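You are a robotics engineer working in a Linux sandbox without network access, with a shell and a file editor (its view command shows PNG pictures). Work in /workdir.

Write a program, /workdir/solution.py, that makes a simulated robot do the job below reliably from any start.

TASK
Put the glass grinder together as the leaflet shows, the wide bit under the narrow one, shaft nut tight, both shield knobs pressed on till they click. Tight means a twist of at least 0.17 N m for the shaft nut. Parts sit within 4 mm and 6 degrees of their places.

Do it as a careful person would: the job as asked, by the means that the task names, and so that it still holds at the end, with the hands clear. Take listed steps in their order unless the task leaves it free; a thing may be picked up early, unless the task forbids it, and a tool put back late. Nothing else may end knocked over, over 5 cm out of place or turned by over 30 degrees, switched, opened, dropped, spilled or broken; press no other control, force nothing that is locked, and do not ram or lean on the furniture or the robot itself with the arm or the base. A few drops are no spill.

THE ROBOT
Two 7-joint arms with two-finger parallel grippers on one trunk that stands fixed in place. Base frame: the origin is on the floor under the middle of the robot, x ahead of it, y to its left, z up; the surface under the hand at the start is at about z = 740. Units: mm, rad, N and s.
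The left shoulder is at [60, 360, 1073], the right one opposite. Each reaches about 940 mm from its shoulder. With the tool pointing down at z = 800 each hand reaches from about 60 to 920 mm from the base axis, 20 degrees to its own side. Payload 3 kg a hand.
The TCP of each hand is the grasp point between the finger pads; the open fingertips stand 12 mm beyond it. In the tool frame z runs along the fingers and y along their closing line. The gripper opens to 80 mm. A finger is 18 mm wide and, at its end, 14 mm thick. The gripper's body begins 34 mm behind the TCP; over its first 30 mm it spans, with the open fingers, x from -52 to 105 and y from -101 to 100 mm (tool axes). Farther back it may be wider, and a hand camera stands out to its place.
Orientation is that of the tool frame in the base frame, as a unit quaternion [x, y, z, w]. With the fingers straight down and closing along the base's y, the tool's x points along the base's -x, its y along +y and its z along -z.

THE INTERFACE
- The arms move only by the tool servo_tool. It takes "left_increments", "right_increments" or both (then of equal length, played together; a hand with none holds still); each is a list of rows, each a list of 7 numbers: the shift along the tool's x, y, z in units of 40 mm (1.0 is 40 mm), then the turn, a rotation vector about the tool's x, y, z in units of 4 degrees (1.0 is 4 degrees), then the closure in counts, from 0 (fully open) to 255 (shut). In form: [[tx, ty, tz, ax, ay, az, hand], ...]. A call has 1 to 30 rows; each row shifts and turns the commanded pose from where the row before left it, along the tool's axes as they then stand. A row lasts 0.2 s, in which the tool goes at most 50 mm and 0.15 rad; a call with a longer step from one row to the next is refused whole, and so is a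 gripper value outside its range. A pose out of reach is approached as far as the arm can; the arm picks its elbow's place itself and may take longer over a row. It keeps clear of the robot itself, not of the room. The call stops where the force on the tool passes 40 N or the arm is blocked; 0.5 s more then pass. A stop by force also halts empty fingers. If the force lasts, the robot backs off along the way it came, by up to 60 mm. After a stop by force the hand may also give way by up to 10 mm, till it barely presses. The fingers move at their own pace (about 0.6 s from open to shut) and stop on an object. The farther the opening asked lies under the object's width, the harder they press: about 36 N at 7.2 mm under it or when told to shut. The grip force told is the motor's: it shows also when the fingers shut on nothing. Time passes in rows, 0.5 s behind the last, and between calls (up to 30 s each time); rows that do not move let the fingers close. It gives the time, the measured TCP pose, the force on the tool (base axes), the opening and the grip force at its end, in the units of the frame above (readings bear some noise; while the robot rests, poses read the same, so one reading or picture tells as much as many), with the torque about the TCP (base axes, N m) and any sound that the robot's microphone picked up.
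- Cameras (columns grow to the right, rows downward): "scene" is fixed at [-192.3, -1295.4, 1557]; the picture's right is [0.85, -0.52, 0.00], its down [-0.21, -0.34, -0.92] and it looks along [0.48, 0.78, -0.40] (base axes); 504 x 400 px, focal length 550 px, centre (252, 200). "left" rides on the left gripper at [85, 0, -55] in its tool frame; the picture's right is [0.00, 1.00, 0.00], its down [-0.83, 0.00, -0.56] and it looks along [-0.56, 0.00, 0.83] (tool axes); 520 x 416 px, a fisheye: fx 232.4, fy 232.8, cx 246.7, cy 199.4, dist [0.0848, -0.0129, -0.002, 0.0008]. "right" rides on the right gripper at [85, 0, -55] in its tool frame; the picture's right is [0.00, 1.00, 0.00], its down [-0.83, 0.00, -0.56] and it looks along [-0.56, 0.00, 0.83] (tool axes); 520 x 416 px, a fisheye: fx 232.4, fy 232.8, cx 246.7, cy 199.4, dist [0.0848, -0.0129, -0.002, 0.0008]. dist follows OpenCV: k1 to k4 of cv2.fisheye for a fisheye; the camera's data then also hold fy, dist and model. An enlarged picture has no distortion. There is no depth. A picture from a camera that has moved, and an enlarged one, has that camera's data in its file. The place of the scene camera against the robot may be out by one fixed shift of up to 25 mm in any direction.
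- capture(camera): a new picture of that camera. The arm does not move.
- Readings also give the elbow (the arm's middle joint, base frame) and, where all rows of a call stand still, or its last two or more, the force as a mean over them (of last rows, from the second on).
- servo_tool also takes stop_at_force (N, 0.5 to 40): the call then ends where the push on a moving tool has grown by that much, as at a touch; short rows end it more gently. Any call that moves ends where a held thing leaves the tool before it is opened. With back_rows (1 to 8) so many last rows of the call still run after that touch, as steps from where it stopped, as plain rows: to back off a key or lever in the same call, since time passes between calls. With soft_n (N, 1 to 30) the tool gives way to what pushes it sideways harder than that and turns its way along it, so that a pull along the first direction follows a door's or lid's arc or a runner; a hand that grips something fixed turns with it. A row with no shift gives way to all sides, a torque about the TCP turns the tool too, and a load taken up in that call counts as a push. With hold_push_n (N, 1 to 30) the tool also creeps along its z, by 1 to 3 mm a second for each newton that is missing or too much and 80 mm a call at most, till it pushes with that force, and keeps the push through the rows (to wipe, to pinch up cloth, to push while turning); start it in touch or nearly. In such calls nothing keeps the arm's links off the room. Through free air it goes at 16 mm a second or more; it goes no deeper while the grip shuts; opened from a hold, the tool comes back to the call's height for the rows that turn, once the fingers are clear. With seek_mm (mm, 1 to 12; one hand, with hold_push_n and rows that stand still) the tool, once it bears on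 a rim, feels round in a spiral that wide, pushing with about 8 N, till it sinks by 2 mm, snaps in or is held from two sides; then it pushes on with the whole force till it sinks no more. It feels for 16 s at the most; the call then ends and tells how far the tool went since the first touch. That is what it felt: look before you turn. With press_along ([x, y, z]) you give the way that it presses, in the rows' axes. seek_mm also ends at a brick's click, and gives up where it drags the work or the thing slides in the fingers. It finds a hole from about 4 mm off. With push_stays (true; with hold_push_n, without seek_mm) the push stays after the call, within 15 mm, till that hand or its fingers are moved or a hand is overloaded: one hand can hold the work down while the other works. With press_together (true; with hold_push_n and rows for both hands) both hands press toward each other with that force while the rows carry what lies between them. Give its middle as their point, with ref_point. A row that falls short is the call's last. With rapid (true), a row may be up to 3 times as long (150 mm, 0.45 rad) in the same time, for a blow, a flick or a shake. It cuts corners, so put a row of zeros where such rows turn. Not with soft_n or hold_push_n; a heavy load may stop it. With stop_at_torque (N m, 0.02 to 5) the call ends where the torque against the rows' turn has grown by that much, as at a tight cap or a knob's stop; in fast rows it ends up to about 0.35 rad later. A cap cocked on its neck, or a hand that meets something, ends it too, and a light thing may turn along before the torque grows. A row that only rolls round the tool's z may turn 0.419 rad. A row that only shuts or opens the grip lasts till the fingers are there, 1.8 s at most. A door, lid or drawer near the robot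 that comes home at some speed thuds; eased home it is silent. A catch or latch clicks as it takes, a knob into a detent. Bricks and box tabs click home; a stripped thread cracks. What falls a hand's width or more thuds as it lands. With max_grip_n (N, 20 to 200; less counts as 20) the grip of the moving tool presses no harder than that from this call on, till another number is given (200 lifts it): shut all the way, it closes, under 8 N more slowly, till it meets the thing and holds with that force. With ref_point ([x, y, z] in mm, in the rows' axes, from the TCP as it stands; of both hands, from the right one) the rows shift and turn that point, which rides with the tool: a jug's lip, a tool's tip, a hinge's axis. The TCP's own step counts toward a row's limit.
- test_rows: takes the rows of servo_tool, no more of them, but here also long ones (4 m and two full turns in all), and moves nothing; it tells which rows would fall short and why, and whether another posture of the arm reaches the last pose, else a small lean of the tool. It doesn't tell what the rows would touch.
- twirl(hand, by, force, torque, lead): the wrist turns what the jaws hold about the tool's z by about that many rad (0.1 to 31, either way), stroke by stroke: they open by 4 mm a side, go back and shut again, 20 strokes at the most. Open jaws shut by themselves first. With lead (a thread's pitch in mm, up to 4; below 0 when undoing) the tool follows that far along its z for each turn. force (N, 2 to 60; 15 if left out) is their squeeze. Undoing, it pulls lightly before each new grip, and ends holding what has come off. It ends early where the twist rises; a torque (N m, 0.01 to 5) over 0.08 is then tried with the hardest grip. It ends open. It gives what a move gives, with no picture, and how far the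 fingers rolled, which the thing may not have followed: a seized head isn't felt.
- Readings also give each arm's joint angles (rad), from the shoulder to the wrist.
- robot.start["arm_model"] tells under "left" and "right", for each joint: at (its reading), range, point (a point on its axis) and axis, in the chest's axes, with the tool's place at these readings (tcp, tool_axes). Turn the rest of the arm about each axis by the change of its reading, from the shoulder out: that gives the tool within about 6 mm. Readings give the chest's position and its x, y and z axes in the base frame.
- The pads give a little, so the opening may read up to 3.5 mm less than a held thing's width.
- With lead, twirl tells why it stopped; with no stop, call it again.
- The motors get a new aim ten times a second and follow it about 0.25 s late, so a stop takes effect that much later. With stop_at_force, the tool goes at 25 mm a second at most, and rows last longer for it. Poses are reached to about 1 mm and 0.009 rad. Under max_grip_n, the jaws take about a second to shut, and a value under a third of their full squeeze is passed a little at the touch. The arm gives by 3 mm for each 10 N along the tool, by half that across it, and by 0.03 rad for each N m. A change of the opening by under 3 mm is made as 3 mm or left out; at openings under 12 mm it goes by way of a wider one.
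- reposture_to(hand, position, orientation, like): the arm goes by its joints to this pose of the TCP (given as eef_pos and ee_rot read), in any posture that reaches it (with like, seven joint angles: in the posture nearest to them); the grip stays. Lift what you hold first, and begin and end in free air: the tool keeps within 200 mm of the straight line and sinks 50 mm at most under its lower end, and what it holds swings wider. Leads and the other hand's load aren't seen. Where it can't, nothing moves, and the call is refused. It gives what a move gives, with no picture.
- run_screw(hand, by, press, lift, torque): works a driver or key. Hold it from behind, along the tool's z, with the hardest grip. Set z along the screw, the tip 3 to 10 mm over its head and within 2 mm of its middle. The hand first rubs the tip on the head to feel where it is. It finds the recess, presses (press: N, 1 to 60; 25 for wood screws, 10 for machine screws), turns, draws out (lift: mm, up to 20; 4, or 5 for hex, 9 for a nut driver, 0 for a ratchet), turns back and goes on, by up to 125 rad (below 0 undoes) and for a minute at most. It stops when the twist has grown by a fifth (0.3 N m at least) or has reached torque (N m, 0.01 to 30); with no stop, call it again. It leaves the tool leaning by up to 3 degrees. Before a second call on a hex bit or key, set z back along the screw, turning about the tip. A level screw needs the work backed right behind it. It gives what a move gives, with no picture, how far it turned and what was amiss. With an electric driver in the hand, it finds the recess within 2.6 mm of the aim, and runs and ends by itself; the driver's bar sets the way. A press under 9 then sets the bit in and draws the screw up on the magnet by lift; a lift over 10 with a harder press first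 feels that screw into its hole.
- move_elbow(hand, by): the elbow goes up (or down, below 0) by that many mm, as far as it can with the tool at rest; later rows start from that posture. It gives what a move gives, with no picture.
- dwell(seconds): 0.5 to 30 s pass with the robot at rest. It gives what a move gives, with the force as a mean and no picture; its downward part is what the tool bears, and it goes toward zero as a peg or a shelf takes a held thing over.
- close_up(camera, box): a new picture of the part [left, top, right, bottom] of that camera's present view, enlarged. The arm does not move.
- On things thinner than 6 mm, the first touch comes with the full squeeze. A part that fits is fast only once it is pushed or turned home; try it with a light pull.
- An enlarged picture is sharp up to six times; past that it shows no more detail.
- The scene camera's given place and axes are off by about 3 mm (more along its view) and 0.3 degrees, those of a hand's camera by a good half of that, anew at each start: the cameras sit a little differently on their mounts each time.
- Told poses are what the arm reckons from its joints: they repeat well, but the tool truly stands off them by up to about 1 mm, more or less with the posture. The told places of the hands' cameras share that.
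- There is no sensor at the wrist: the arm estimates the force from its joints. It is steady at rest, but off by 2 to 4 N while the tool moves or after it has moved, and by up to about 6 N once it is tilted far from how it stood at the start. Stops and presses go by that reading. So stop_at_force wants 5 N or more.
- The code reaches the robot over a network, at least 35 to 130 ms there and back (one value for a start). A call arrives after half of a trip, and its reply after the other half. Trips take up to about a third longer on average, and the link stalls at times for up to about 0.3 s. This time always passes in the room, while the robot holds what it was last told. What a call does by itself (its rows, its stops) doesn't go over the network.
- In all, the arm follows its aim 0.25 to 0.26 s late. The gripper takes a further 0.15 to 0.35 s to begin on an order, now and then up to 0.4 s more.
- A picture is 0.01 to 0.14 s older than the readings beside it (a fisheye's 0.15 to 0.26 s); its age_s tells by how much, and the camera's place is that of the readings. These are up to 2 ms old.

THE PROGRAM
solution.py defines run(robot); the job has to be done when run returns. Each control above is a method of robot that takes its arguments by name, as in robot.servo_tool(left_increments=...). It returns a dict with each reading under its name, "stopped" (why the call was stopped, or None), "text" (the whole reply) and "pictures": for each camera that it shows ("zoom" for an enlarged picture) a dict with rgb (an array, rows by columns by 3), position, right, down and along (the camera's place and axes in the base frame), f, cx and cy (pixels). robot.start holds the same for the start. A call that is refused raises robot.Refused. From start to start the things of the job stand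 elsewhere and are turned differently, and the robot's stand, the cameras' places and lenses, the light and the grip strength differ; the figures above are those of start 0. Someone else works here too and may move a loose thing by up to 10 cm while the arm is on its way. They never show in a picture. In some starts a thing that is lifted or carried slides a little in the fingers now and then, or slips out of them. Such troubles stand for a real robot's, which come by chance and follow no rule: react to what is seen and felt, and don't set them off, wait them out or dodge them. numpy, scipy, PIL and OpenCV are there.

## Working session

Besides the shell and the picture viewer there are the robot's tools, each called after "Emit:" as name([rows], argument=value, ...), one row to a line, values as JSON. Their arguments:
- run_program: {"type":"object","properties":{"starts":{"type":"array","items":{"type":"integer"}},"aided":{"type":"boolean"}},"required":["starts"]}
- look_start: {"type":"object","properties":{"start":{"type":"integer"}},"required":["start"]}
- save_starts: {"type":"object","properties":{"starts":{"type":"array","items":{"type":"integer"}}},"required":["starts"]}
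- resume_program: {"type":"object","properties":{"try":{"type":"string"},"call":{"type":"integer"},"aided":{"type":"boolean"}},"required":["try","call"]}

Start 0 reads:
clock: 0.0
left_eef_pos: [572.8, 273.2, 1085.1]
left_ee_rot: [0.001, 1.0, 0.0, 0.001]
left_ft_force: [0.0, 0.0, 0.0]
left_moment: [0.0, 0.0, 0.0]
left_grip_width: 80.1
left_finger_force: 0.2
left_joint angles: [0.093, -0.093, 0.075, 2.142, 0.009, 1.091, 0.161]
left_elbow: [112.0, 348.9, 1395.2]
right_eef_pos: [516.1, -212.5, 1077.5]
right_ee_rot: [0.0, 1.0, 0.0, 0.0]
right_ft_force: [0.0, 0.0, 0.0]
right_moment: [0.0, 0.0, 0.0]
right_grip_width: 80.1
right_finger_force: 0.1
right_joint angles: [0.185, -0.209, 0.12, 2.286, 0.028, 1.063, 0.29]
right_elbow: [72.0, -348.0, 1399.0]
chest position: [0.0, 0.1, 1073.0]
chest axes: [[1.0, 0.0004, 0.0], [-0.0004, 1.0, 0.0], [0.0, 0.0, 1.0]]
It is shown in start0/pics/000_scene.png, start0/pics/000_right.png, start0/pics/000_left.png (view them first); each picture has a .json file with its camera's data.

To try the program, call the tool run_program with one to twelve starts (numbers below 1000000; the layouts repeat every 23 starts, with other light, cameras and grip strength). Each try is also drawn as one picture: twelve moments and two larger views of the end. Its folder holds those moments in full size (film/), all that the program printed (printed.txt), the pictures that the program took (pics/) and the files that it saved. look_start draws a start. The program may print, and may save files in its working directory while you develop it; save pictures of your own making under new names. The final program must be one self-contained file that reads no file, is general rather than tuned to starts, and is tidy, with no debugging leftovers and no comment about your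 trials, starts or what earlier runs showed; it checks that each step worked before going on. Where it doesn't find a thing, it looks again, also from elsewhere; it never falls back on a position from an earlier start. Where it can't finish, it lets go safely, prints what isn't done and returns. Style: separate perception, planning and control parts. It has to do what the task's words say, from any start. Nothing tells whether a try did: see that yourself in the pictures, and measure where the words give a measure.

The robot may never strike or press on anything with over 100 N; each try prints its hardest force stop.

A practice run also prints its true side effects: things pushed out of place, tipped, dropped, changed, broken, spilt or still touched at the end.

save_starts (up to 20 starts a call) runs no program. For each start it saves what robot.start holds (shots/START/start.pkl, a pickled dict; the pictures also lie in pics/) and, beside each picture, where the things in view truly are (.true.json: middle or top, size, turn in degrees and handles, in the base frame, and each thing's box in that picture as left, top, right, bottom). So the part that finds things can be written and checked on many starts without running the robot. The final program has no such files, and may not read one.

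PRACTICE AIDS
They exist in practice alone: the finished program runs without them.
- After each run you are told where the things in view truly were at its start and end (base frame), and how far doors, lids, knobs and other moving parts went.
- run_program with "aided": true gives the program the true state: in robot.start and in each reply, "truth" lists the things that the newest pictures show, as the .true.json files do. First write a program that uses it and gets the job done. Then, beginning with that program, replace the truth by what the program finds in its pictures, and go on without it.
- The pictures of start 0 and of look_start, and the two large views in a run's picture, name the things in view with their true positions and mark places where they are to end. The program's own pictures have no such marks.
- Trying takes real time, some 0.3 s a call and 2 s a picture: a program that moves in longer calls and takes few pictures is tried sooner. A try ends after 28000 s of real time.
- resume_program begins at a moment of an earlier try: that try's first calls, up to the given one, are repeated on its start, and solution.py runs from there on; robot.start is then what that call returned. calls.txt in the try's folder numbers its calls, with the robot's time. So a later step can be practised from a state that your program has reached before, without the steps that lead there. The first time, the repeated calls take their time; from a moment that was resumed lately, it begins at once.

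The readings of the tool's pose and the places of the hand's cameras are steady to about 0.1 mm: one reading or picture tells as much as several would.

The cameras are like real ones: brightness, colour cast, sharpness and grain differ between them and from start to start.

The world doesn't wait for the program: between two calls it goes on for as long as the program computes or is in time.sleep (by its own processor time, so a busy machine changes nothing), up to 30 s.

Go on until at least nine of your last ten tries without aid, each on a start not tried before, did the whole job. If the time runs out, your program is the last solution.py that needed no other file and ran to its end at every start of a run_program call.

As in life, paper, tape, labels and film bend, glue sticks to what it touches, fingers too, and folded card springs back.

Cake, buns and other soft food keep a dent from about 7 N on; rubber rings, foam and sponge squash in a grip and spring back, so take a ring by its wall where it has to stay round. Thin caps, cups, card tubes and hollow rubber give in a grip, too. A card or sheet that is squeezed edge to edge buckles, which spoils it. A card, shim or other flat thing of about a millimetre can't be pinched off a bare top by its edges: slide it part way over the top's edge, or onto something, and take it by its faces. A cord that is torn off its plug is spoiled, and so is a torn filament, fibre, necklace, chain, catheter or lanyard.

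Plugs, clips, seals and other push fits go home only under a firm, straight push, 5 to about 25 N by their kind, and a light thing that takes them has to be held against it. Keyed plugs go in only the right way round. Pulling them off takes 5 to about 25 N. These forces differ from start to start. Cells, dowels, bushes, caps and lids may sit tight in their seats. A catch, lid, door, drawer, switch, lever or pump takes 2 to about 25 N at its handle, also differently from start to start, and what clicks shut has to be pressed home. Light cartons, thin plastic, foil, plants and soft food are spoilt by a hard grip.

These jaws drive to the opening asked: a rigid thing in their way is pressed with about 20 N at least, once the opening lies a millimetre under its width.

```bash
cd /workdir; ls -laR . | head -50; cat start0/pics/*.json; nproc; free -g; python3 -c "import numpy, scipy, cv2, PIL; print(numpy.__version__, scipy.__version__, cv2.__version__, PIL.__version__)"; python3 --version
```

```text
.:
total 16
drwxr-xr-x  4 agent agent 4096 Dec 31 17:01 .
drwxr-xr-x 22 root  root  4096 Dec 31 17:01 ..
drwxr-xr-x  2 agent agent 4096 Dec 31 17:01 pics
drwxr-xr-x  3 agent agent 4096 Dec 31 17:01 start0

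./pics:
total 8
drwxr-xr-x 2 agent agent 4096 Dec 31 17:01 .
drwxr-xr-x 4 agent agent 4096 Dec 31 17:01 ..

./start0:
total 12
drwxr-xr-x 3 agent agent 4096 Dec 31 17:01 .
drwxr-xr-x 4 agent agent 4096 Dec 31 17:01 ..
drwxr-xr-x 2 agent agent 4096 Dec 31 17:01 pics

./start0/pics:
total 960
drwxr-xr-x 2 agent agent   4096 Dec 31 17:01 .
drwxr-xr-x 3 agent agent   4096 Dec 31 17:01 ..
-rw-r--r-- 1 agent agent    270 Jan  1  1970 000_left.json
-rw-r--r-- 1 agent agent 351377 Jan  1  1970 000_left.png
-rw-r--r-- 1 agent agent    270 Jan  1  1970 000_right.json
-rw-r--r-- 1 agent agent 301293 Jan  1  1970 000_right.png
-rw-r--r-- 1 agent agent    197 Jan  1  1970 000_scene.json
-rw-r--r-- 1 agent agent 304580 Jan  1  1970 000_scene.png
{"position": [487.3, 273.5, 1140.6], "right": [0.0002, 1.0, 0.0001], "down": [0.8253, -0.0003, 0.5647], "along": [0.5647, -0.0001, -0.8253], "f": 232.4, "cx": 246.7, "cy": 199.4, "fy": 232.8, "dist": [0.0848, -0.0129, -0.002, 0.0008], "model": "fisheye", "age_s": 0.157}{"position": [431.7, -211.6, 1132.8], "right": [-0.0015, 1.0, 0.0008], "down": [0.8259, 0.0008, 0.5637], "along": [0.5637, 0.0015, -0.8259], "f": 232.4, "cx": 246.7, "cy": 199.4, "fy": 232.8, "dist": [0.0848, -0.0129, -0.002, 0.0008], "model": "fisheye", "age_s": 0.218}{"position": [-192.3, -1295.4, 1557.0], "right": [0.8528, -0.5223, 0.0], "down": [-0.2106, -0.3438, -0.9151], "along": [0.478, 0.7804, -0.4032], "f": 549.5, "cx": 252.0, "cy": 200.0, "age_s": 0.11}2
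               total        used        free      shared  buff/cache   available
Mem:               3           0           3           0           0           3
Swap:              0           0           0
2.3.5 1.16.1 4.12.0 12.3.0
Python 3.13.15
```

View /workdir/start0/pics/000_scene.png

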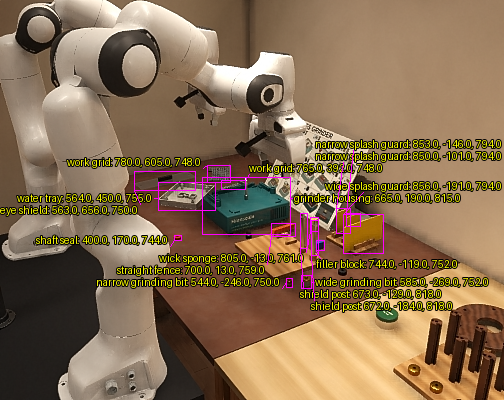

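View /workdir/start0/pics/000_right.png

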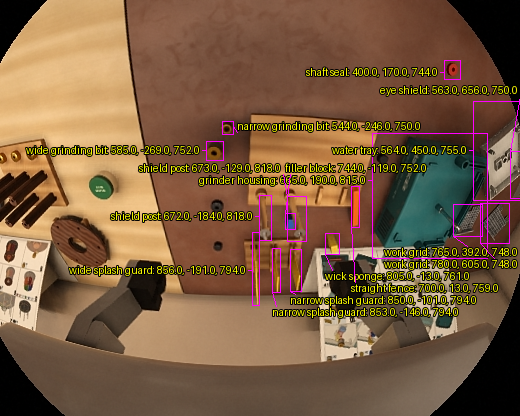

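View /workdir/start0/pics/000_left.png

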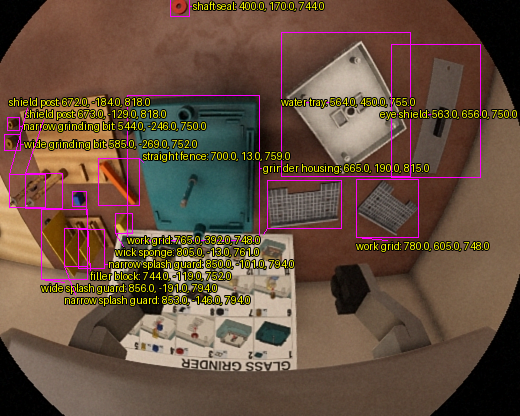

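Emit:
save_starts(starts=[0,1,2,3,4,5,6,7,8,9,10,11,12,13,14,15,16,17,18,19])

```text
shots/0: start.pkl, pics/000_scene.true.json, pics/000_right.true.json, pics/000_left.true.json
shots/1: start.pkl, pics/000_scene.true.json, pics/000_right.true.json, pics/000_left.true.json
shots/2: start.pkl, pics/000_scene.true.json, pics/000_right.true.json, pics/000_left.true.json
shots/3: start.pkl, pics/000_scene.true.json, pics/000_right.true.json, pics/000_left.true.json
shots/4: start.pkl, pics/000_scene.true.json, pics/000_right.true.json, pics/000_left.true.json
shots/5: start.pkl, pics/000_scene.true.json, pics/000_right.true.json, pics/000_left.true.json
shots/6: start.pkl, pics/000_scene.true.json, pics/000_right.true.json, pics/000_left.true.json
shots/7: start.pkl, pics/000_scene.true.json, pics/000_right.true.json, pics/000_left.true.json
shots/8: start.pkl, pics/000_scene.true.json, pics/000_right.true.json, pics/000_left.true.json
shots/9: start.pkl, pics/000_scene.true.json, pics/000_right.true.json, pics/000_left.true.json
shots/10: start.pkl, pics/000_scene.true.json, pics/000_right.true.json, pics/000_left.true.json
shots/11: start.pkl, pics/000_scene.true.json, pics/000_right.true.json, pics/000_left.true.json
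shots/12: start.pkl, pics/000_scene.true.json, pics/000_right.true.json, pics/000_left.true.json
shots/13: start.pkl, pics/000_scene.true.json, pics/000_right.true.json, pics/000_left.true.json
shots/14: start.pkl, pics/000_scene.true.json, pics/000_right.true.json, pics/000_left.true.json
shots/15: start.pkl, pics/000_scene.true.json, pics/000_right.true.json, pics/000_left.true.json
shots/16: start.pkl, pics/000_scene.true.json, pics/000_right.true.json, pics/000_left.true.json
shots/17: start.pkl, pics/000_scene.true.json, pics/000_right.true.json, pics/000_left.true.json
shots/18: start.pkl, pics/000_scene.true.json, pics/000_right.true.json, pics/000_left.true.json
shots/19: start.pkl, pics/000_scene.true.json, pics/000_right.true.json, pics/000_left.true.json
```

Emit:
save_starts(starts=[20,21,22])

```text
shots/20: start.pkl, pics/000_scene.true.json, pics/000_right.true.json, pics/000_left.true.json
shots/21: start.pkl, pics/000_scene.true.json, pics/000_right.true.json, pics/000_left.true.json
shots/22: start.pkl, pics/000_scene.true.json, pics/000_right.true.json, pics/000_left.true.json
```

```bash
cd /workdir; cat shots/0/pics/000_left.true.json; echo; cat shots/0/pics/000_right.true.json; echo; python3 -c "
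import pickle
s=pickle.load(open('shots/0/start.pkl','rb'))
for k,v in s.items():
    if k=='pictures':
        for c,p in v.items(): print(c,{a:(b.shape if a=='rgb' else b) for a,b in p.items()})
    else: print(k,':',v)
"
```

```text
{"time_s": 0.0, "things": [{"name": "grinder housing", "centre": [665.0, 190.0, 815.0], "size": [240.0, 190.0, 150.0], "yaw": -1.0, "tilt": 0, "foot_top_z": [740.0, 890.0], "box": [127, 95, 259, 240]}, {"name": "water tray", "centre": [564.0, 450.0, 755.0], "size": [180.0, 150.0, 30.0], "yaw": 41.0, "tilt": 0, "foot_top_z": [740.0, 770.0], "box": [281, 32, 410, 176]}, {"name": "work grid", "centre": [765.0, 392.0, 748.0], "size": [89.0, 150.0, 17.0], "yaw": 8.0, "tilt": 0, "foot_top_z": [740.0, 757.0], "box": [267, 180, 341, 228]}, {"name": "work grid", "centre": [780.0, 605.0, 748.0], "size": [89.0, 150.0, 17.0], "yaw": -29.0, "tilt": 0, "foot_top_z": [740.0, 757.0], "box": [356, 179, 418, 237]}, {"name": "shaft seal", "centre": [400.0, 170.0, 744.0], "size": [24.0, 24.0, 8.0], "yaw": -33.0, "tilt": 0, "foot_top_z": [740.0, 747.0], "box": [170, -3, 189, 16]}, {"name": "wide grinding bit", "centre": [585.0, -269.0, 752.0], "size": [25.0, 25.0, 25.0], "yaw": 155.0, "tilt": 0, "foot_top_z": [740.0, 765.0], "box": [4, 134, 20, 150]}, {"name": "narrow grinding bit", "centre": [544.0, -246.0, 750.0], "size": [17.0, 17.0, 20.0], "yaw": 91.0, "tilt": 0, "foot_top_z": [740.0, 760.0], "box": [7, 117, 19, 130]}, {"name": "wick sponge", "centre": [805.0, -13.0, 761.0], "size": [24.0, 16.0, 42.0], "yaw": -162.0, "tilt": 0, "foot_top_z": [740.0, 782.0], "box": [115, 213, 132, 233]}, {"name": "filler block", "centre": [744.0, -119.0, 752.0], "size": [24.0, 16.0, 25.0], "yaw": 79.0, "tilt": 90, "foot_top_z": [740.0, 764.0], "box": [72, 191, 86, 206]}, {"name":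 "straight fence", "centre": [700.0, 13.0, 759.0], "size": [110.0, 12.0, 24.0], "yaw": -161.0, "tilt": 10, "foot_top_z": [738.0, 781.0], "box": [98, 158, 139, 205]}, {"name": "wide splash guard", "centre": [856.0, -191.0, 794.0], "size": [160.0, 3.0, 85.0], "yaw": 3.0, "tilt": 2, "foot_top_z": [752.0, 837.0], "box": [41, 209, 87, 279]}, {"name": "narrow splash guard", "centre": [850.0, -101.0, 794.0], "size": [56.0, 3.0, 85.0], "yaw": 3.0, "tilt": 2, "foot_top_z": [752.0, 837.0], "box": [78, 229, 104, 268]}, {"name": "shield post", "centre": [673.0, -129.0, 818.0], "size": [18.0, 18.0, 128.0], "yaw": -91.0, "tilt": 0, "foot_top_z": [754.0, 882.0], "box": [25, 173, 62, 208]}, {"name": "narrow splash guard", "centre": [853.0, -146.0, 794.0], "size": [56.0, 3.0, 85.0], "yaw": 3.0, "tilt": 2, "foot_top_z": [752.0, 837.0], "box": [64, 228, 87, 266]}, {"name": "shield post", "centre": [672.0, -184.0, 818.0], "size": [18.0, 18.0, 128.0], "yaw": -91.0, "tilt": 0, "foot_top_z": [754.0, 882.0], "box": [9, 174, 45, 207]}, {"name": "eye shield", "centre": [563.0, 656.0, 750.0], "size": [240.0, 80.0, 20.0], "yaw": -177.0, "tilt": 0, "foot_top_z": [740.0, 760.0], "box": [391, 44, 480, 177]}]}
{"time_s": 0.0, "things": [{"name": "grinder housing", "centre": [665.0, 190.0, 815.0], "size": [240.0, 190.0, 150.0], "yaw": -1.0, "tilt": 0, "foot_top_z": [740.0, 890.0], "box": [372, 133, 487, 258]}, {"name": "water tray", "centre": [564.0, 450.0, 755.0], "size": [180.0, 150.0, 30.0], "yaw": 41.0, "tilt": 0, "foot_top_z": [740.0, 770.0], "box": [473, 101, 530, 200]}, {"name": "work grid", "centre": [765.0, 392.0, 748.0], "size": [89.0, 150.0, 17.0], "yaw": 8.0, "tilt": 0, "foot_top_z": [740.0, 757.0], "box": [453, 204, 482, 236]}, {"name": "work grid", "centre": [780.0, 605.0, 748.0], "size":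 [89.0, 150.0, 17.0], "yaw": -29.0, "tilt": 0, "foot_top_z": [740.0, 757.0], "box": [480, 203, 509, 243]}, {"name": "shaft seal", "centre": [400.0, 170.0, 744.0], "size": [24.0, 24.0, 8.0], "yaw": -33.0, "tilt": 0, "foot_top_z": [740.0, 747.0], "box": [444, 60, 460, 79]}, {"name": "wide grinding bit", "centre": [585.0, -269.0, 752.0], "size": [25.0, 25.0, 25.0], "yaw": 155.0, "tilt": 0, "foot_top_z": [740.0, 765.0], "box": [206, 141, 223, 160]}, {"name": "narrow grinding bit", "centre": [544.0, -246.0, 750.0], "size": [17.0, 17.0, 20.0], "yaw": 91.0, "tilt": 0, "foot_top_z": [740.0, 760.0], "box": [222, 121, 233, 134]}, {"name": "wick sponge", "centre": [805.0, -13.0, 761.0], "size": [24.0, 16.0, 42.0], "yaw": -162.0, "tilt": 0, "foot_top_z": [740.0, 782.0], "box": [325, 233, 339, 254]}, {"name": "filler block", "centre": [744.0, -119.0, 752.0], "size": [24.0, 16.0, 25.0], "yaw": 79.0, "tilt": 90, "foot_top_z": [740.0, 764.0], "box": [285, 213, 295, 229]}, {"name": "straight fence", "centre": [700.0, 13.0, 759.0], "size": [110.0, 12.0, 24.0], "yaw": -161.0, "tilt": 10, "foot_top_z": [738.0, 781.0], "box": [351, 186, 359, 227]}, {"name": "wide splash guard", "centre": [856.0, -191.0, 794.0], "size": [160.0, 3.0, 85.0], "yaw": 3.0, "tilt": 2, "foot_top_z": [752.0, 837.0], "box": [252, 232, 259, 305]}, {"name": "narrow splash guard", "centre": [850.0, -101.0, 794.0], "size": [56.0, 3.0, 85.0], "yaw": 3.0, "tilt": 2, "foot_top_z": [752.0, 837.0], "box": [290, 249, 301, 291]}, {"name": "shield post", "centre": [673.0, -129.0, 818.0], "size": [18.0, 18.0, 128.0], "yaw": -91.0, "tilt": 0, "foot_top_z": [754.0, 882.0], "box": [287, 196, 306, 241]}, {"name": "narrow splash guard", "centre": [853.0, -146.0, 794.0], "size": [56.0, 3.0, 85.0], "yaw": 3.0, "tilt": 2, "foot_top_z": [752.0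, 837.0], "box": [272, 248, 280, 292]}, {"name": "shield post", "centre": [672.0, -184.0, 818.0], "size": [18.0, 18.0, 128.0], "yaw": -91.0, "tilt": 0, "foot_top_z": [754.0, 882.0], "box": [259, 195, 271, 240]}, {"name": "eye shield", "centre": [563.0, 656.0, 750.0], "size": [240.0, 80.0, 20.0], "yaw": -177.0, "tilt": 0, "foot_top_z": [740.0, 760.0], "box": [510, 151, 533, 198]}]}
stopped : None
text : clock: 0.0
left_eef_pos: [572.8, 273.2, 1085.1]
left_ee_rot: [0.001, 1.0, 0.0, 0.001]
left_ft_force: [0.0, 0.0, 0.0]
left_moment: [0.0, 0.0, 0.0]
left_grip_width: 80.1
left_finger_force: 0.2
left_joint angles: [0.093, -0.093, 0.075, 2.142, 0.009, 1.091, 0.161]
left_elbow: [112.0, 348.9, 1395.2]
right_eef_pos: [516.1, -212.5, 1077.5]
right_ee_rot: [0.0, 1.0, 0.0, 0.0]
right_ft_force: [0.0, 0.0, 0.0]
right_moment: [0.0, 0.0, 0.0]
right_grip_width: 80.1
right_finger_force: 0.1
right_joint angles: [0.185, -0.209, 0.12, 2.286, 0.028, 1.063, 0.29]
right_elbow: [72.0, -348.0, 1399.0]
chest position: [0.0, 0.1, 1073.0]
chest axes: [[1.0, 0.0004, 0.0], [-0.0004, 1.0, 0.0], [0.0, 0.0, 1.0]]
clock : 0.0
left_eef_pos : [572.8, 273.2, 1085.1]
left_ee_rot : [0.001, 1.0, 0.0, 0.001]
left_ft_force : [0.0, 0.0, 0.0]
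left_moment : [0.0, 0.0, 0.0]
left_grip_width : 80.1
left_finger_force : 0.2
left_joint angles : [0.093, -0.093, 0.075, 2.142, 0.009, 1.091, 0.161]
left_elbow : [112.0, 348.9, 1395.2]
right_eef_pos : [516.1, -212.5, 1077.5]
right_ee_rot : [0.0, 1.0, 0.0, 0.0]
right_ft_force : [0.0, 0.0, 0.0]
right_moment : [0.0, 0.0, 0.0]
right_grip_width : 80.1
right_finger_force : 0.1
right_joint angles : [0.185, -0.209, 0.12, 2.286, 0.028, 1.063, 0.29]
right_elbow : [72.0, -348.0, 1399.0]
chest position : [0.0, 0.1, 1073.0]
chest axes : [[1.0, 0.0004, 0.0], [-0.0004, 1.0, 0.0], [0.0, 0.0, 1.0]]
scene {'position': array([ -192.3, -1295.4,  1557. ]), 'right': array([ 0.8528, -0.5223,  0.    ]), 'down': array([-0.2106, -0.3438, -0.9151]), 'along': array([ 0.478 ,  0.7804, -0.4032]), 'f': 549.5, 'cx': 252.0, 'cy': 200.0, 'age_s': 0.11, 'rgb': (400, 504, 3)}
right {'position': array([ 431.7, -211.6, 1132.8]), 'right': array([-1.5e-03,  1.0e+00,  8.0e-04]), 'down': array([8.259e-01, 8.000e-04, 5.637e-01]), 'along': array([ 0.5637,  0.0015, -0.8259]), 'f': 232.4, 'cx': 246.7, 'cy': 199.4, 'fy': 232.8, 'dist': array([ 0.0848, -0.0129, -0.002 ,  0.0008]), 'model': 'fisheye', 'age_s': 0.218, 'rgb': (416, 520, 3)}
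left {'position': array([ 487.3,  273.5, 1140.6]), 'right': array([2.e-04, 1.e+00, 1.e-04]), 'down': array([ 8.253e-01, -3.000e-04,  5.647e-01]), 'along': array([ 5.647e-01, -1.000e-04, -8.253e-01]), 'f': 232.4, 'cx': 246.7, 'cy': 199.4, 'fy': 232.8, 'dist': array([ 0.0848, -0.0129, -0.002 ,  0.0008]), 'model': 'fisheye', 'age_s': 0.157, 'rgb': (416, 520, 3)}
arm_model : {'left': {'at': [0.0918, -0.09285, 0.07435, 2.141, 0.00803, 1.09153, 0.16057], 'range': [[-2.86234, 2.86234], [-1.72788, 1.72788], [-2.86234, 2.86234], [0.10472, 3.03687], [-2.86234, 2.86234], [-0.57596, 3.12414], [-3.64774, 2.07694]], 'point': [[60.0, 360.0, 0.0], [60.0, 360.0, 0.0], [30.8, 362.7, 314.6], [111.8, 349.1, 322.3], [485.7, 287.2, 219.1], [485.7, 287.2, 219.1], [572.7, 272.9, 112.2]], 'axis': [[0.0, 0.0, -1.0], [0.0917, 0.9958, 0.0], [0.0924, -0.0085, -0.9957], [0.1652, 0.9862, 0.0069], [-0.8765, 0.1436, 0.4596], [0.1616, 0.9869, -0.0002], [-0.0016, 0.0004, 1.0]], 'slides': [False, False, False, False, False, False, False], 'tcp': [572.9, 272.9, 12.2], 'tool_axes': [[-1.0, 0.0016, -0.0016], [0.0016, 1.0, -0.0004], [0.0016, -0.0004, -1.0]]}, 'right': {'at': [0.185, -0.20944, 0.12113, 2.28656, 0.0288, 1.06273, 0.28903], 'range': [[-2.86234, 2.86234], [-1.72788, 1.72788], [-2.86234, 2.86234], [0.10472, 3.03687], [-2.86234, 2.86234], [-0.57596, 3.12414], [-3.64774, 2.07694]], 'point': [[60.0, -360.0, 0.0], [60.0, -360.0, 0.0], [-4.6, -372.1, 309.1], [72.3, -347.5, 326.1], [431.7, -238.0, 211.5], [431.7, -238.0, 211.5], [516.0, -212.9, 104.5]], 'axis': [[0.0, 0.0, 1.0], [-0.184, 0.9829, 0.0], [-0.2043, -0.0382, 0.9782], [-0.2988, 0.954, -0.0251], [0.8375, 0.2495, -0.4862], [-0.2855, 0.9584, 0.0], [0.0003, 0.0001, -1.0]], 'slides': [False, False, False, False, False, False, False], 'tcp': [516.1,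 -212.9, 4.5], 'tool_axes': [[-1.0, -0.0005, -0.0003], [-0.0005, 1.0, 0.0001], [0.0003, 0.0001, -1.0]]}}
```

```bash
cd /workdir; cat > /workdir/lay.py <<'E'
import json,sys,pickle
import numpy as np
for s in range(23):
    things={}
    for c in ['scene','left','right']:
        for t in json.load(open(f'shots/{s}/pics/000_{c}.true.json'))['things']:
            things[(t['name'],tuple(t['centre']))]=t
    st=pickle.load(open(f'shots/{s}/start.pkl','rb'))
    print('==',s,st['left_eef_pos'],st['right_eef_pos'],st['chest position'],st['chest axes'][0], st['pictures']['scene']['position'])
    if len(sys.argv)>1 and str(s) not in sys.argv[1:]: continue
    for k in sorted(things):
        t=things[k]
        print('  ',t['name'].ljust(22),t['centre'],t['size'],t['yaw'],t['tilt'],t['foot_top_z'],{a:b for a,b in t.items() if a not in('name','centre','size','yaw','tilt','foot_top_z','box')} or '')
E
python3 lay.py 0 1 2 3 4 5
```

```text
== 0 [572.8, 273.2, 1085.1] [516.1, -212.5, 1077.5] [0.0, 0.1, 1073.0] [1.0, 0.0004, 0.0] [ -192.3 -1295.4  1557. ]
   eye shield             [563.0, 656.0, 750.0] [240.0, 80.0, 20.0] -177.0 0 [740.0, 760.0] 
   filler block           [744.0, -119.0, 752.0] [24.0, 16.0, 25.0] 79.0 90 [740.0, 764.0] 
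   grinder housing        [665.0, 190.0, 815.0] [240.0, 190.0, 150.0] -1.0 0 [740.0, 890.0] 
   narrow grinding bit    [544.0, -246.0, 750.0] [17.0, 17.0, 20.0] 91.0 0 [740.0, 760.0] 
   narrow splash guard    [850.0, -101.0, 794.0] [56.0, 3.0, 85.0] 3.0 2 [752.0, 837.0] 
   narrow splash guard    [853.0, -146.0, 794.0] [56.0, 3.0, 85.0] 3.0 2 [752.0, 837.0] 
   shaft seal             [400.0, 170.0, 744.0] [24.0, 24.0, 8.0] -33.0 0 [740.0, 747.0] 
   shield post            [672.0, -184.0, 818.0] [18.0, 18.0, 128.0] -91.0 0 [754.0, 882.0] 
   shield post            [673.0, -129.0, 818.0] [18.0, 18.0, 128.0] -91.0 0 [754.0, 882.0] 
   straight fence         [700.0, 13.0, 759.0] [110.0, 12.0, 24.0] -161.0 10 [738.0, 781.0] 
   water tray             [564.0, 450.0, 755.0] [180.0, 150.0, 30.0] 41.0 0 [740.0, 770.0] 
   wick sponge            [805.0, -13.0, 761.0] [24.0, 16.0, 42.0] -162.0 0 [740.0, 782.0] 
   wide grinding bit      [585.0, -269.0, 752.0] [25.0, 25.0, 25.0] 155.0 0 [740.0, 765.0] 
   wide splash guard      [856.0, -191.0, 794.0] [160.0, 3.0, 85.0] 3.0 2 [752.0, 837.0] 
   work grid              [765.0, 392.0, 748.0] [89.0, 150.0, 17.0] 8.0 0 [740.0, 757.0] 
   work grid              [780.0, 605.0, 748.0] [89.0, 150.0, 17.0] -29.0 0 [740.0, 757.0] 
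== 1 [590.6, 270.7, 1022.0] [603.7, -331.7, 1069.2] [0.1, 0.2, 1073.1] [1.0, 0.0004, 0.0] [  39.5 -539.4 1283.1]
   eye shield             [780.0, 610.0, 750.0] [240.0, 80.0, 20.0] -27.0 0 [740.0, 760.0] 
   filler block           [558.0, -89.0, 752.0] [24.0, 16.0, 25.0] -117.0 0 [740.0, 765.0] 
   grinder housing        [740.0, 141.0, 815.0] [240.0, 190.0, 150.0] -90.0 0 [740.0, 890.0] 
   narrow grinding bit    [638.0, -183.0, 764.0] [17.0, 17.0, 20.0] 116.0 0 [754.0, 774.0] 
   narrow splash guard    [879.0, -181.0, 794.0] [56.0, 3.0, 85.0] 6.0 2 [752.0, 837.0] 
   narrow splash guard    [883.0, -226.0, 794.0] [56.0, 3.0, 85.0] 6.0 2 [752.0, 837.0] 
   shaft seal             [619.0, -94.0, 758.0] [24.0, 24.0, 8.0] -54.0 0 [754.0, 761.0] 
   shield post            [730.0, -221.0, 818.0] [18.0, 18.0, 128.0] -89.0 0 [754.0, 882.0] 
   shield post            [730.0, -166.0, 818.0] [18.0, 18.0, 128.0] -89.0 0 [754.0, 882.0] 
   straight fence         [720.0, -43.0, 768.0] [110.0, 12.0, 24.0] 135.0 5 [753.0, 784.0] 
   water tray             [561.0, 412.0, 755.0] [180.0, 150.0, 30.0] -3.0 0 [740.0, 770.0] 
   wick sponge            [627.0, -286.0, 761.0] [24.0, 16.0, 42.0] -43.0 0 [740.0, 782.0] 
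   wide grinding bit      [834.0, -30.0, 752.0] [25.0, 25.0, 25.0] 115.0 0 [740.0, 765.0] 
   wide splash guard      [887.0, -271.0, 794.0] [160.0, 3.0, 85.0] 6.0 2 [752.0, 837.0] 
   work grid              [731.0, 362.0, 748.0] [89.0, 150.0, 17.0] 11.0 0 [740.0, 757.0] 
   work grid              [896.0, 438.0, 748.0] [89.0, 150.0, 17.0] -95.0 0 [740.0, 757.0] 
== 2 [482.8, 249.9, 1106.2] [538.8, -146.9, 1013.0] [-0.0, 0.1, 1072.8] [1.0, 0.0004, 0.0] [  -72.7 -1199.4  1395.4]
   eye shield             [659.0, 722.0, 750.0] [240.0, 80.0, 20.0] -29.0 0 [740.0, 760.0] 
   filler block           [729.0, -166.0, 752.0] [24.0, 16.0, 25.0] -36.0 0 [740.0, 765.0] 
   grinder housing        [649.0, 250.0, 815.0] [240.0, 190.0, 150.0] -91.0 0 [740.0, 890.0] 
   narrow grinding bit    [591.0, 96.0, 748.0] [17.0, 17.0, 20.0] 4.0 90 [737.0, 759.0] 
   narrow splash guard    [900.0, -83.0, 794.0] [56.0, 3.0, 85.0] -4.0 2 [752.0, 837.0] 
   narrow splash guard    [903.0, -38.0, 794.0] [56.0, 3.0, 85.0] -4.0 2 [752.0, 837.0] 
   shaft seal             [800.0, 170.0, 744.0] [24.0, 24.0, 8.0] -42.0 0 [740.0, 747.0] 
   shield post            [675.0, -135.0, 818.0] [18.0, 18.0, 128.0] -90.0 0 [754.0, 882.0] 
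   shield post            [675.0, -80.0, 818.0] [18.0, 18.0, 128.0] -90.0 0 [754.0, 882.0] 
   straight fence         [733.0, -209.0, 752.0] [110.0, 12.0, 24.0] 179.0 0 [740.0, 764.0] 
   water tray             [533.0, 495.0, 755.0] [180.0, 150.0, 30.0] -26.0 0 [740.0, 770.0] 
   wick sponge            [486.0, -147.0, 761.0] [24.0, 16.0, 42.0] 61.0 0 [740.0, 782.0] 
   wide grinding bit      [486.0, 219.0, 752.0] [25.0, 25.0, 25.0] 160.0 0 [740.0, 765.0] 
   wide splash guard      [897.0, -128.0, 794.0] [160.0, 3.0, 85.0] -4.0 2 [752.0, 837.0] 
   work grid              [717.0, 532.0, 748.0] [89.0, 150.0, 17.0] 6.0 0 [740.0, 757.0] 
   work grid              [897.0, 616.0, 748.0] [89.0, 150.0, 17.0] 120.0 0 [740.0, 757.0] 
== 3 [534.1, 392.2, 1111.4] [420.5, -574.9, 1059.8] [0.0, -0.1, 1072.9] [1.0, 0.0, 0.0] [ 188.6   75.6 1986.8]
   eye shield             [572.0, 700.0, 750.0] [240.0, 80.0, 20.0] 6.0 0 [740.0, 760.0] 
   filler block           [587.0, 91.0, 748.0] [24.0, 16.0, 25.0] -17.0 90 [740.0, 756.0] 
   grinder housing        [650.0, 253.0, 815.0] [240.0, 190.0, 150.0] 15.0 0 [740.0, 890.0] 
   narrow grinding bit    [724.0, 84.0, 748.0] [17.0, 17.0, 20.0] 120.0 90 [737.0, 759.0] 
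   narrow splash guard    [882.0, -47.0, 794.0] [56.0, 3.0, 85.0] 26.0 2 [752.0, 837.0] 
   narrow splash guard    [902.0, -87.0, 794.0] [56.0, 3.0, 85.0] 26.0 2 [752.0, 837.0] 
   shaft seal             [461.0, 313.0, 744.0] [24.0, 24.0, 8.0] -72.0 0 [740.0, 747.0] 
   shield post            [675.0, -135.0, 818.0] [18.0, 18.0, 128.0] -90.0 0 [754.0, 882.0] 
   shield post            [675.0, -80.0, 818.0] [18.0, 18.0, 128.0] -90.0 0 [754.0, 882.0] 
   straight fence         [552.0, -113.0, 766.0] [110.0, 12.0, 24.0] -87.0 0 [754.0, 778.0] 
   water tray             [606.0, 491.0, 755.0] [180.0, 150.0, 30.0] -94.0 0 [740.0, 770.0] 
   wick sponge            [774.0, 43.0, 761.0] [24.0, 16.0, 42.0] -129.0 0 [740.0, 782.0] 
   wide grinding bit      [540.0, 16.0, 766.0] [25.0, 25.0, 25.0] -156.0 0 [754.0, 779.0] 
   wide splash guard      [921.0, -128.0, 794.0] [160.0, 3.0, 85.0] 26.0 2 [752.0, 837.0] 
   work grid              [760.0, 515.0, 748.0] [89.0, 150.0, 17.0] 0.0 0 [740.0, 757.0] 
   work grid              [906.0, 526.0, 748.0] [89.0, 150.0, 17.0] -99.0 0 [740.0, 757.0] 
== 4 [526.5, 259.4, 1080.2] [621.6, -234.6, 1105.5] [-0.2, -0.0, 1073.0] [1.0, 0.0004, 0.0] [  89.4   97.3 2191.1]
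   eye shield             [558.0, 656.0, 750.0] [240.0, 80.0, 20.0] -28.0 0 [740.0, 760.0] 
   filler block           [471.0, -175.0, 752.0] [24.0, 16.0, 25.0] 131.0 0 [740.0, 765.0] 
   grinder housing        [703.0, 196.0, 815.0] [240.0, 190.0, 150.0] -94.0 0 [740.0, 890.0] 
   narrow grinding bit    [665.0, -87.0, 764.0] [17.0, 17.0, 20.0] -158.0 0 [754.0, 774.0] 
   narrow splash guard    [835.0, -124.0, 794.0] [56.0, 3.0, 85.0] 4.0 2 [752.0, 837.0] 
   narrow splash guard    [838.0, -169.0, 794.0] [56.0, 3.0, 85.0] 4.0 2 [752.0, 837.0] 
   shaft seal             [465.0, 71.0, 744.0] [24.0, 24.0, 8.0] -35.0 0 [740.0, 747.0] 
   shield post            [686.0, -128.0, 818.0] [18.0, 18.0, 128.0] -89.0 0 [754.0, 882.0] 
   shield post            [687.0, -183.0, 818.0] [18.0, 18.0, 128.0] -89.0 0 [754.0, 882.0] 
   straight fence         [682.0, -254.0, 752.0] [110.0, 12.0, 24.0] 3.0 0 [740.0, 764.0] 
   water tray             [537.0, 439.0, 755.0] [180.0, 150.0, 30.0] 95.0 0 [740.0, 770.0] 
   wick sponge            [527.0, 115.0, 761.0] [24.0, 16.0, 42.0] -41.0 0 [740.0, 782.0] 
   wide grinding bit      [765.0, -15.0, 752.0] [25.0, 25.0, 25.0] -8.0 0 [740.0, 765.0] 
   wide splash guard      [841.0, -214.0, 794.0] [160.0, 3.0, 85.0] 4.0 2 [752.0, 837.0] 
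   work grid              [714.0, 426.0, 748.0] [89.0, 150.0, 17.0] 15.0 0 [740.0, 757.0] 
   work grid              [887.0, 536.0, 748.0] [89.0, 150.0, 17.0] 22.0 0 [740.0, 757.0] 
== 5 [602.6, 222.7, 1046.6] [512.7, -294.0, 1033.4] [0.1, 0.1, 1073.0] [1.0, 0.0004, 0.0] [ 190.9  279.7 2223.3]
   eye shield             [600.0, 603.0, 750.0] [240.0, 80.0, 20.0] -173.0 0 [740.0, 760.0] 
   filler block           [918.0, -209.0, 752.0] [24.0, 16.0, 25.0] -28.0 0 [740.0, 765.0] 
   grinder housing        [695.0, 84.0, 815.0] [240.0, 190.0, 150.0] 88.0 0 [740.0, 890.0] 
   narrow grinding bit    [728.0, -135.0, 750.0] [17.0, 17.0, 20.0] -131.0 0 [740.0, 760.0] 
   narrow splash guard    [818.0, -216.0, 794.0] [56.0, 3.0, 85.0] 1.0 2 [752.0, 837.0] 
   narrow splash guard    [819.0, -261.0, 794.0] [56.0, 3.0, 85.0] 1.0 2 [752.0, 837.0] 
   shaft seal             [466.0, 12.0, 744.0] [24.0, 24.0, 8.0] 124.0 0 [740.0, 747.0] 
   shield post            [587.0, -303.0, 818.0] [18.0, 18.0, 128.0] -100.0 0 [754.0, 882.0] 
   shield post            [596.0, -249.0, 818.0] [18.0, 18.0, 128.0] -100.0 0 [754.0, 882.0] 
   straight fence         [490.0, -279.0, 766.0] [110.0, 12.0, 24.0] 153.0 0 [754.0, 778.0] 
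   water tray             [536.0, 354.0, 755.0] [180.0, 150.0, 30.0] 152.0 0 [740.0, 770.0] 
   wick sponge            [682.0, -363.0, 761.0] [24.0, 16.0, 42.0] -110.0 0 [740.0, 782.0] 
   wide grinding bit      [436.0, -113.0, 752.0] [25.0, 25.0, 25.0] -100.0 90 [735.0, 768.0] 
   wide splash guard      [820.0, -306.0, 794.0] [160.0, 3.0, 85.0] 1.0 2 [752.0, 837.0] 
   work grid              [731.0, 396.0, 748.0] [89.0, 150.0, 17.0] -179.0 0 [740.0, 757.0] 
   work grid              [889.0, 374.0, 748.0] [89.0, 150.0, 17.0] -111.0 0 [740.0, 757.0] 
== 6 [585.3, 221.6, 1104.1] [602.5, -197.6, 1064.3] [-0.1, 0.1, 1072.8] [1.0, 0.0004, 0.0] [ 182.1 -586.3 1247.2]
== 7 [554.8, 212.6, 1055.4] [537.4, -272.1, 1056.5] [0.1, 0.1, 1073.1] [1.0, 0.0004, 0.0] [ 375.7  266.6 1907.7]
== 8 [616.1, 194.3, 1066.4] [557.3, -339.9, 1014.7] [-0.1, 0.2, 1072.9] [1.0, 0.0004, 0.0] [  88.8 -574.5 1304.4]
== 9 [519.1, 458.8, 1079.1] [687.6, -107.0, 1065.2] [0.1, 0.4, 1072.9] [1.0, 0.0, 0.0] [ 362.2  246.1 1898.3]
== 10 [499.3, 197.5, 1045.8] [475.0, -228.8, 1088.1] [-0.0, 0.1, 1072.9] [1.0, 0.0004, 0.0] [ 127.1  316.3 2185.4]
== 11 [494.0, 285.4, 1018.7] [637.2, -173.2, 1046.5] [-0.0, -0.1, 1073.0] [1.0, 0.0, 0.0] [ -70.3   15.1 1493.5]
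== 12 [466.9, 254.7, 1020.9] [566.0, -190.0, 1028.3] [-0.0, 0.1, 1072.9] [1.0, 0.0004, 0.0] [ 359.9  338.6 1904.8]
== 13 [564.0, 247.0, 1092.0] [597.0, -333.8, 1116.7] [-0.0, 0.1, 1072.9] [1.0, 0.0004, 0.0] [ 222.3   72.7 1902.9]
== 14 [550.9, 241.6, 1113.6] [607.1, -207.9, 1021.3] [-0.1, -0.1, 1072.9] [1.0, 0.0004, 0.0] [ 327.   189.3 1951.1]
== 15 [627.9, 208.4, 1088.3] [529.4, -196.5, 1052.0] [-0.0, 0.1, 1073.0] [1.0, 0.0, 0.0] [ 118.4 -993.9 1238.9]
== 16 [588.5, 232.8, 1114.9] [541.7, -219.2, 1038.4] [0.3, 0.1, 1073.0] [1.0, 0.0004, 0.0] [ 207.3 -465.3 2038.5]
== 17 [670.5, 164.6, 1097.6] [587.9, -285.4, 1025.3] [0.0, 0.1, 1072.9] [1.0, 0.0, 0.0] [ 232.8  100.7 2255.1]
== 18 [527.0, 282.6, 1024.1] [552.9, -135.7, 1043.8] [-0.1, 0.1, 1073.1] [1.0, 0.0004, 0.0] [ 284.4  236.4 1906.4]
== 19 [481.0, 63.0, 1043.9] [418.3, -304.6, 1066.0] [-0.2, 0.0, 1073.0] [1.0, 0.0004, 0.0] [ 223.7 -894.  1784.1]
== 20 [480.9, 64.2, 1017.7] [559.3, -356.9, 1098.1] [-0.1, 0.2, 1073.2] [1.0, 0.0004, 0.0] [  64.4 -565.7 1429.6]
== 21 [655.2, 243.3, 1012.7] [546.0, -225.1, 1032.3] [0.0, 0.1, 1073.1] [1.0, 0.0004, 0.0] [ 300.5  169.3 1888.2]
== 22 [604.4, 298.7, 1086.2] [508.3, -297.2, 1103.4] [-0.1, -0.1, 1072.9] [1.0, 0.0004, 0.0] [ 372.4 -108.5 1861.2]
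```

```bash
cd /workdir; python3 -c "
from PIL import Image
import numpy as np
for part,rng in enumerate([range(0,6),range(6,12),range(12,18),range(18,23)]):
    W=Image.new('RGB',(520*4,416*3))
    for i,s in enumerate(rng):
        for j,c in enumerate(['right','left']):
            im=Image.open(f'shots/{s}/pics/000_{c}.png')
            W.paste(im,((i%2)*1040+j*520,(i//2)*416))
    W.save(f'/tmp/sheet{part}.png')
"
```

```text
(no output)
```

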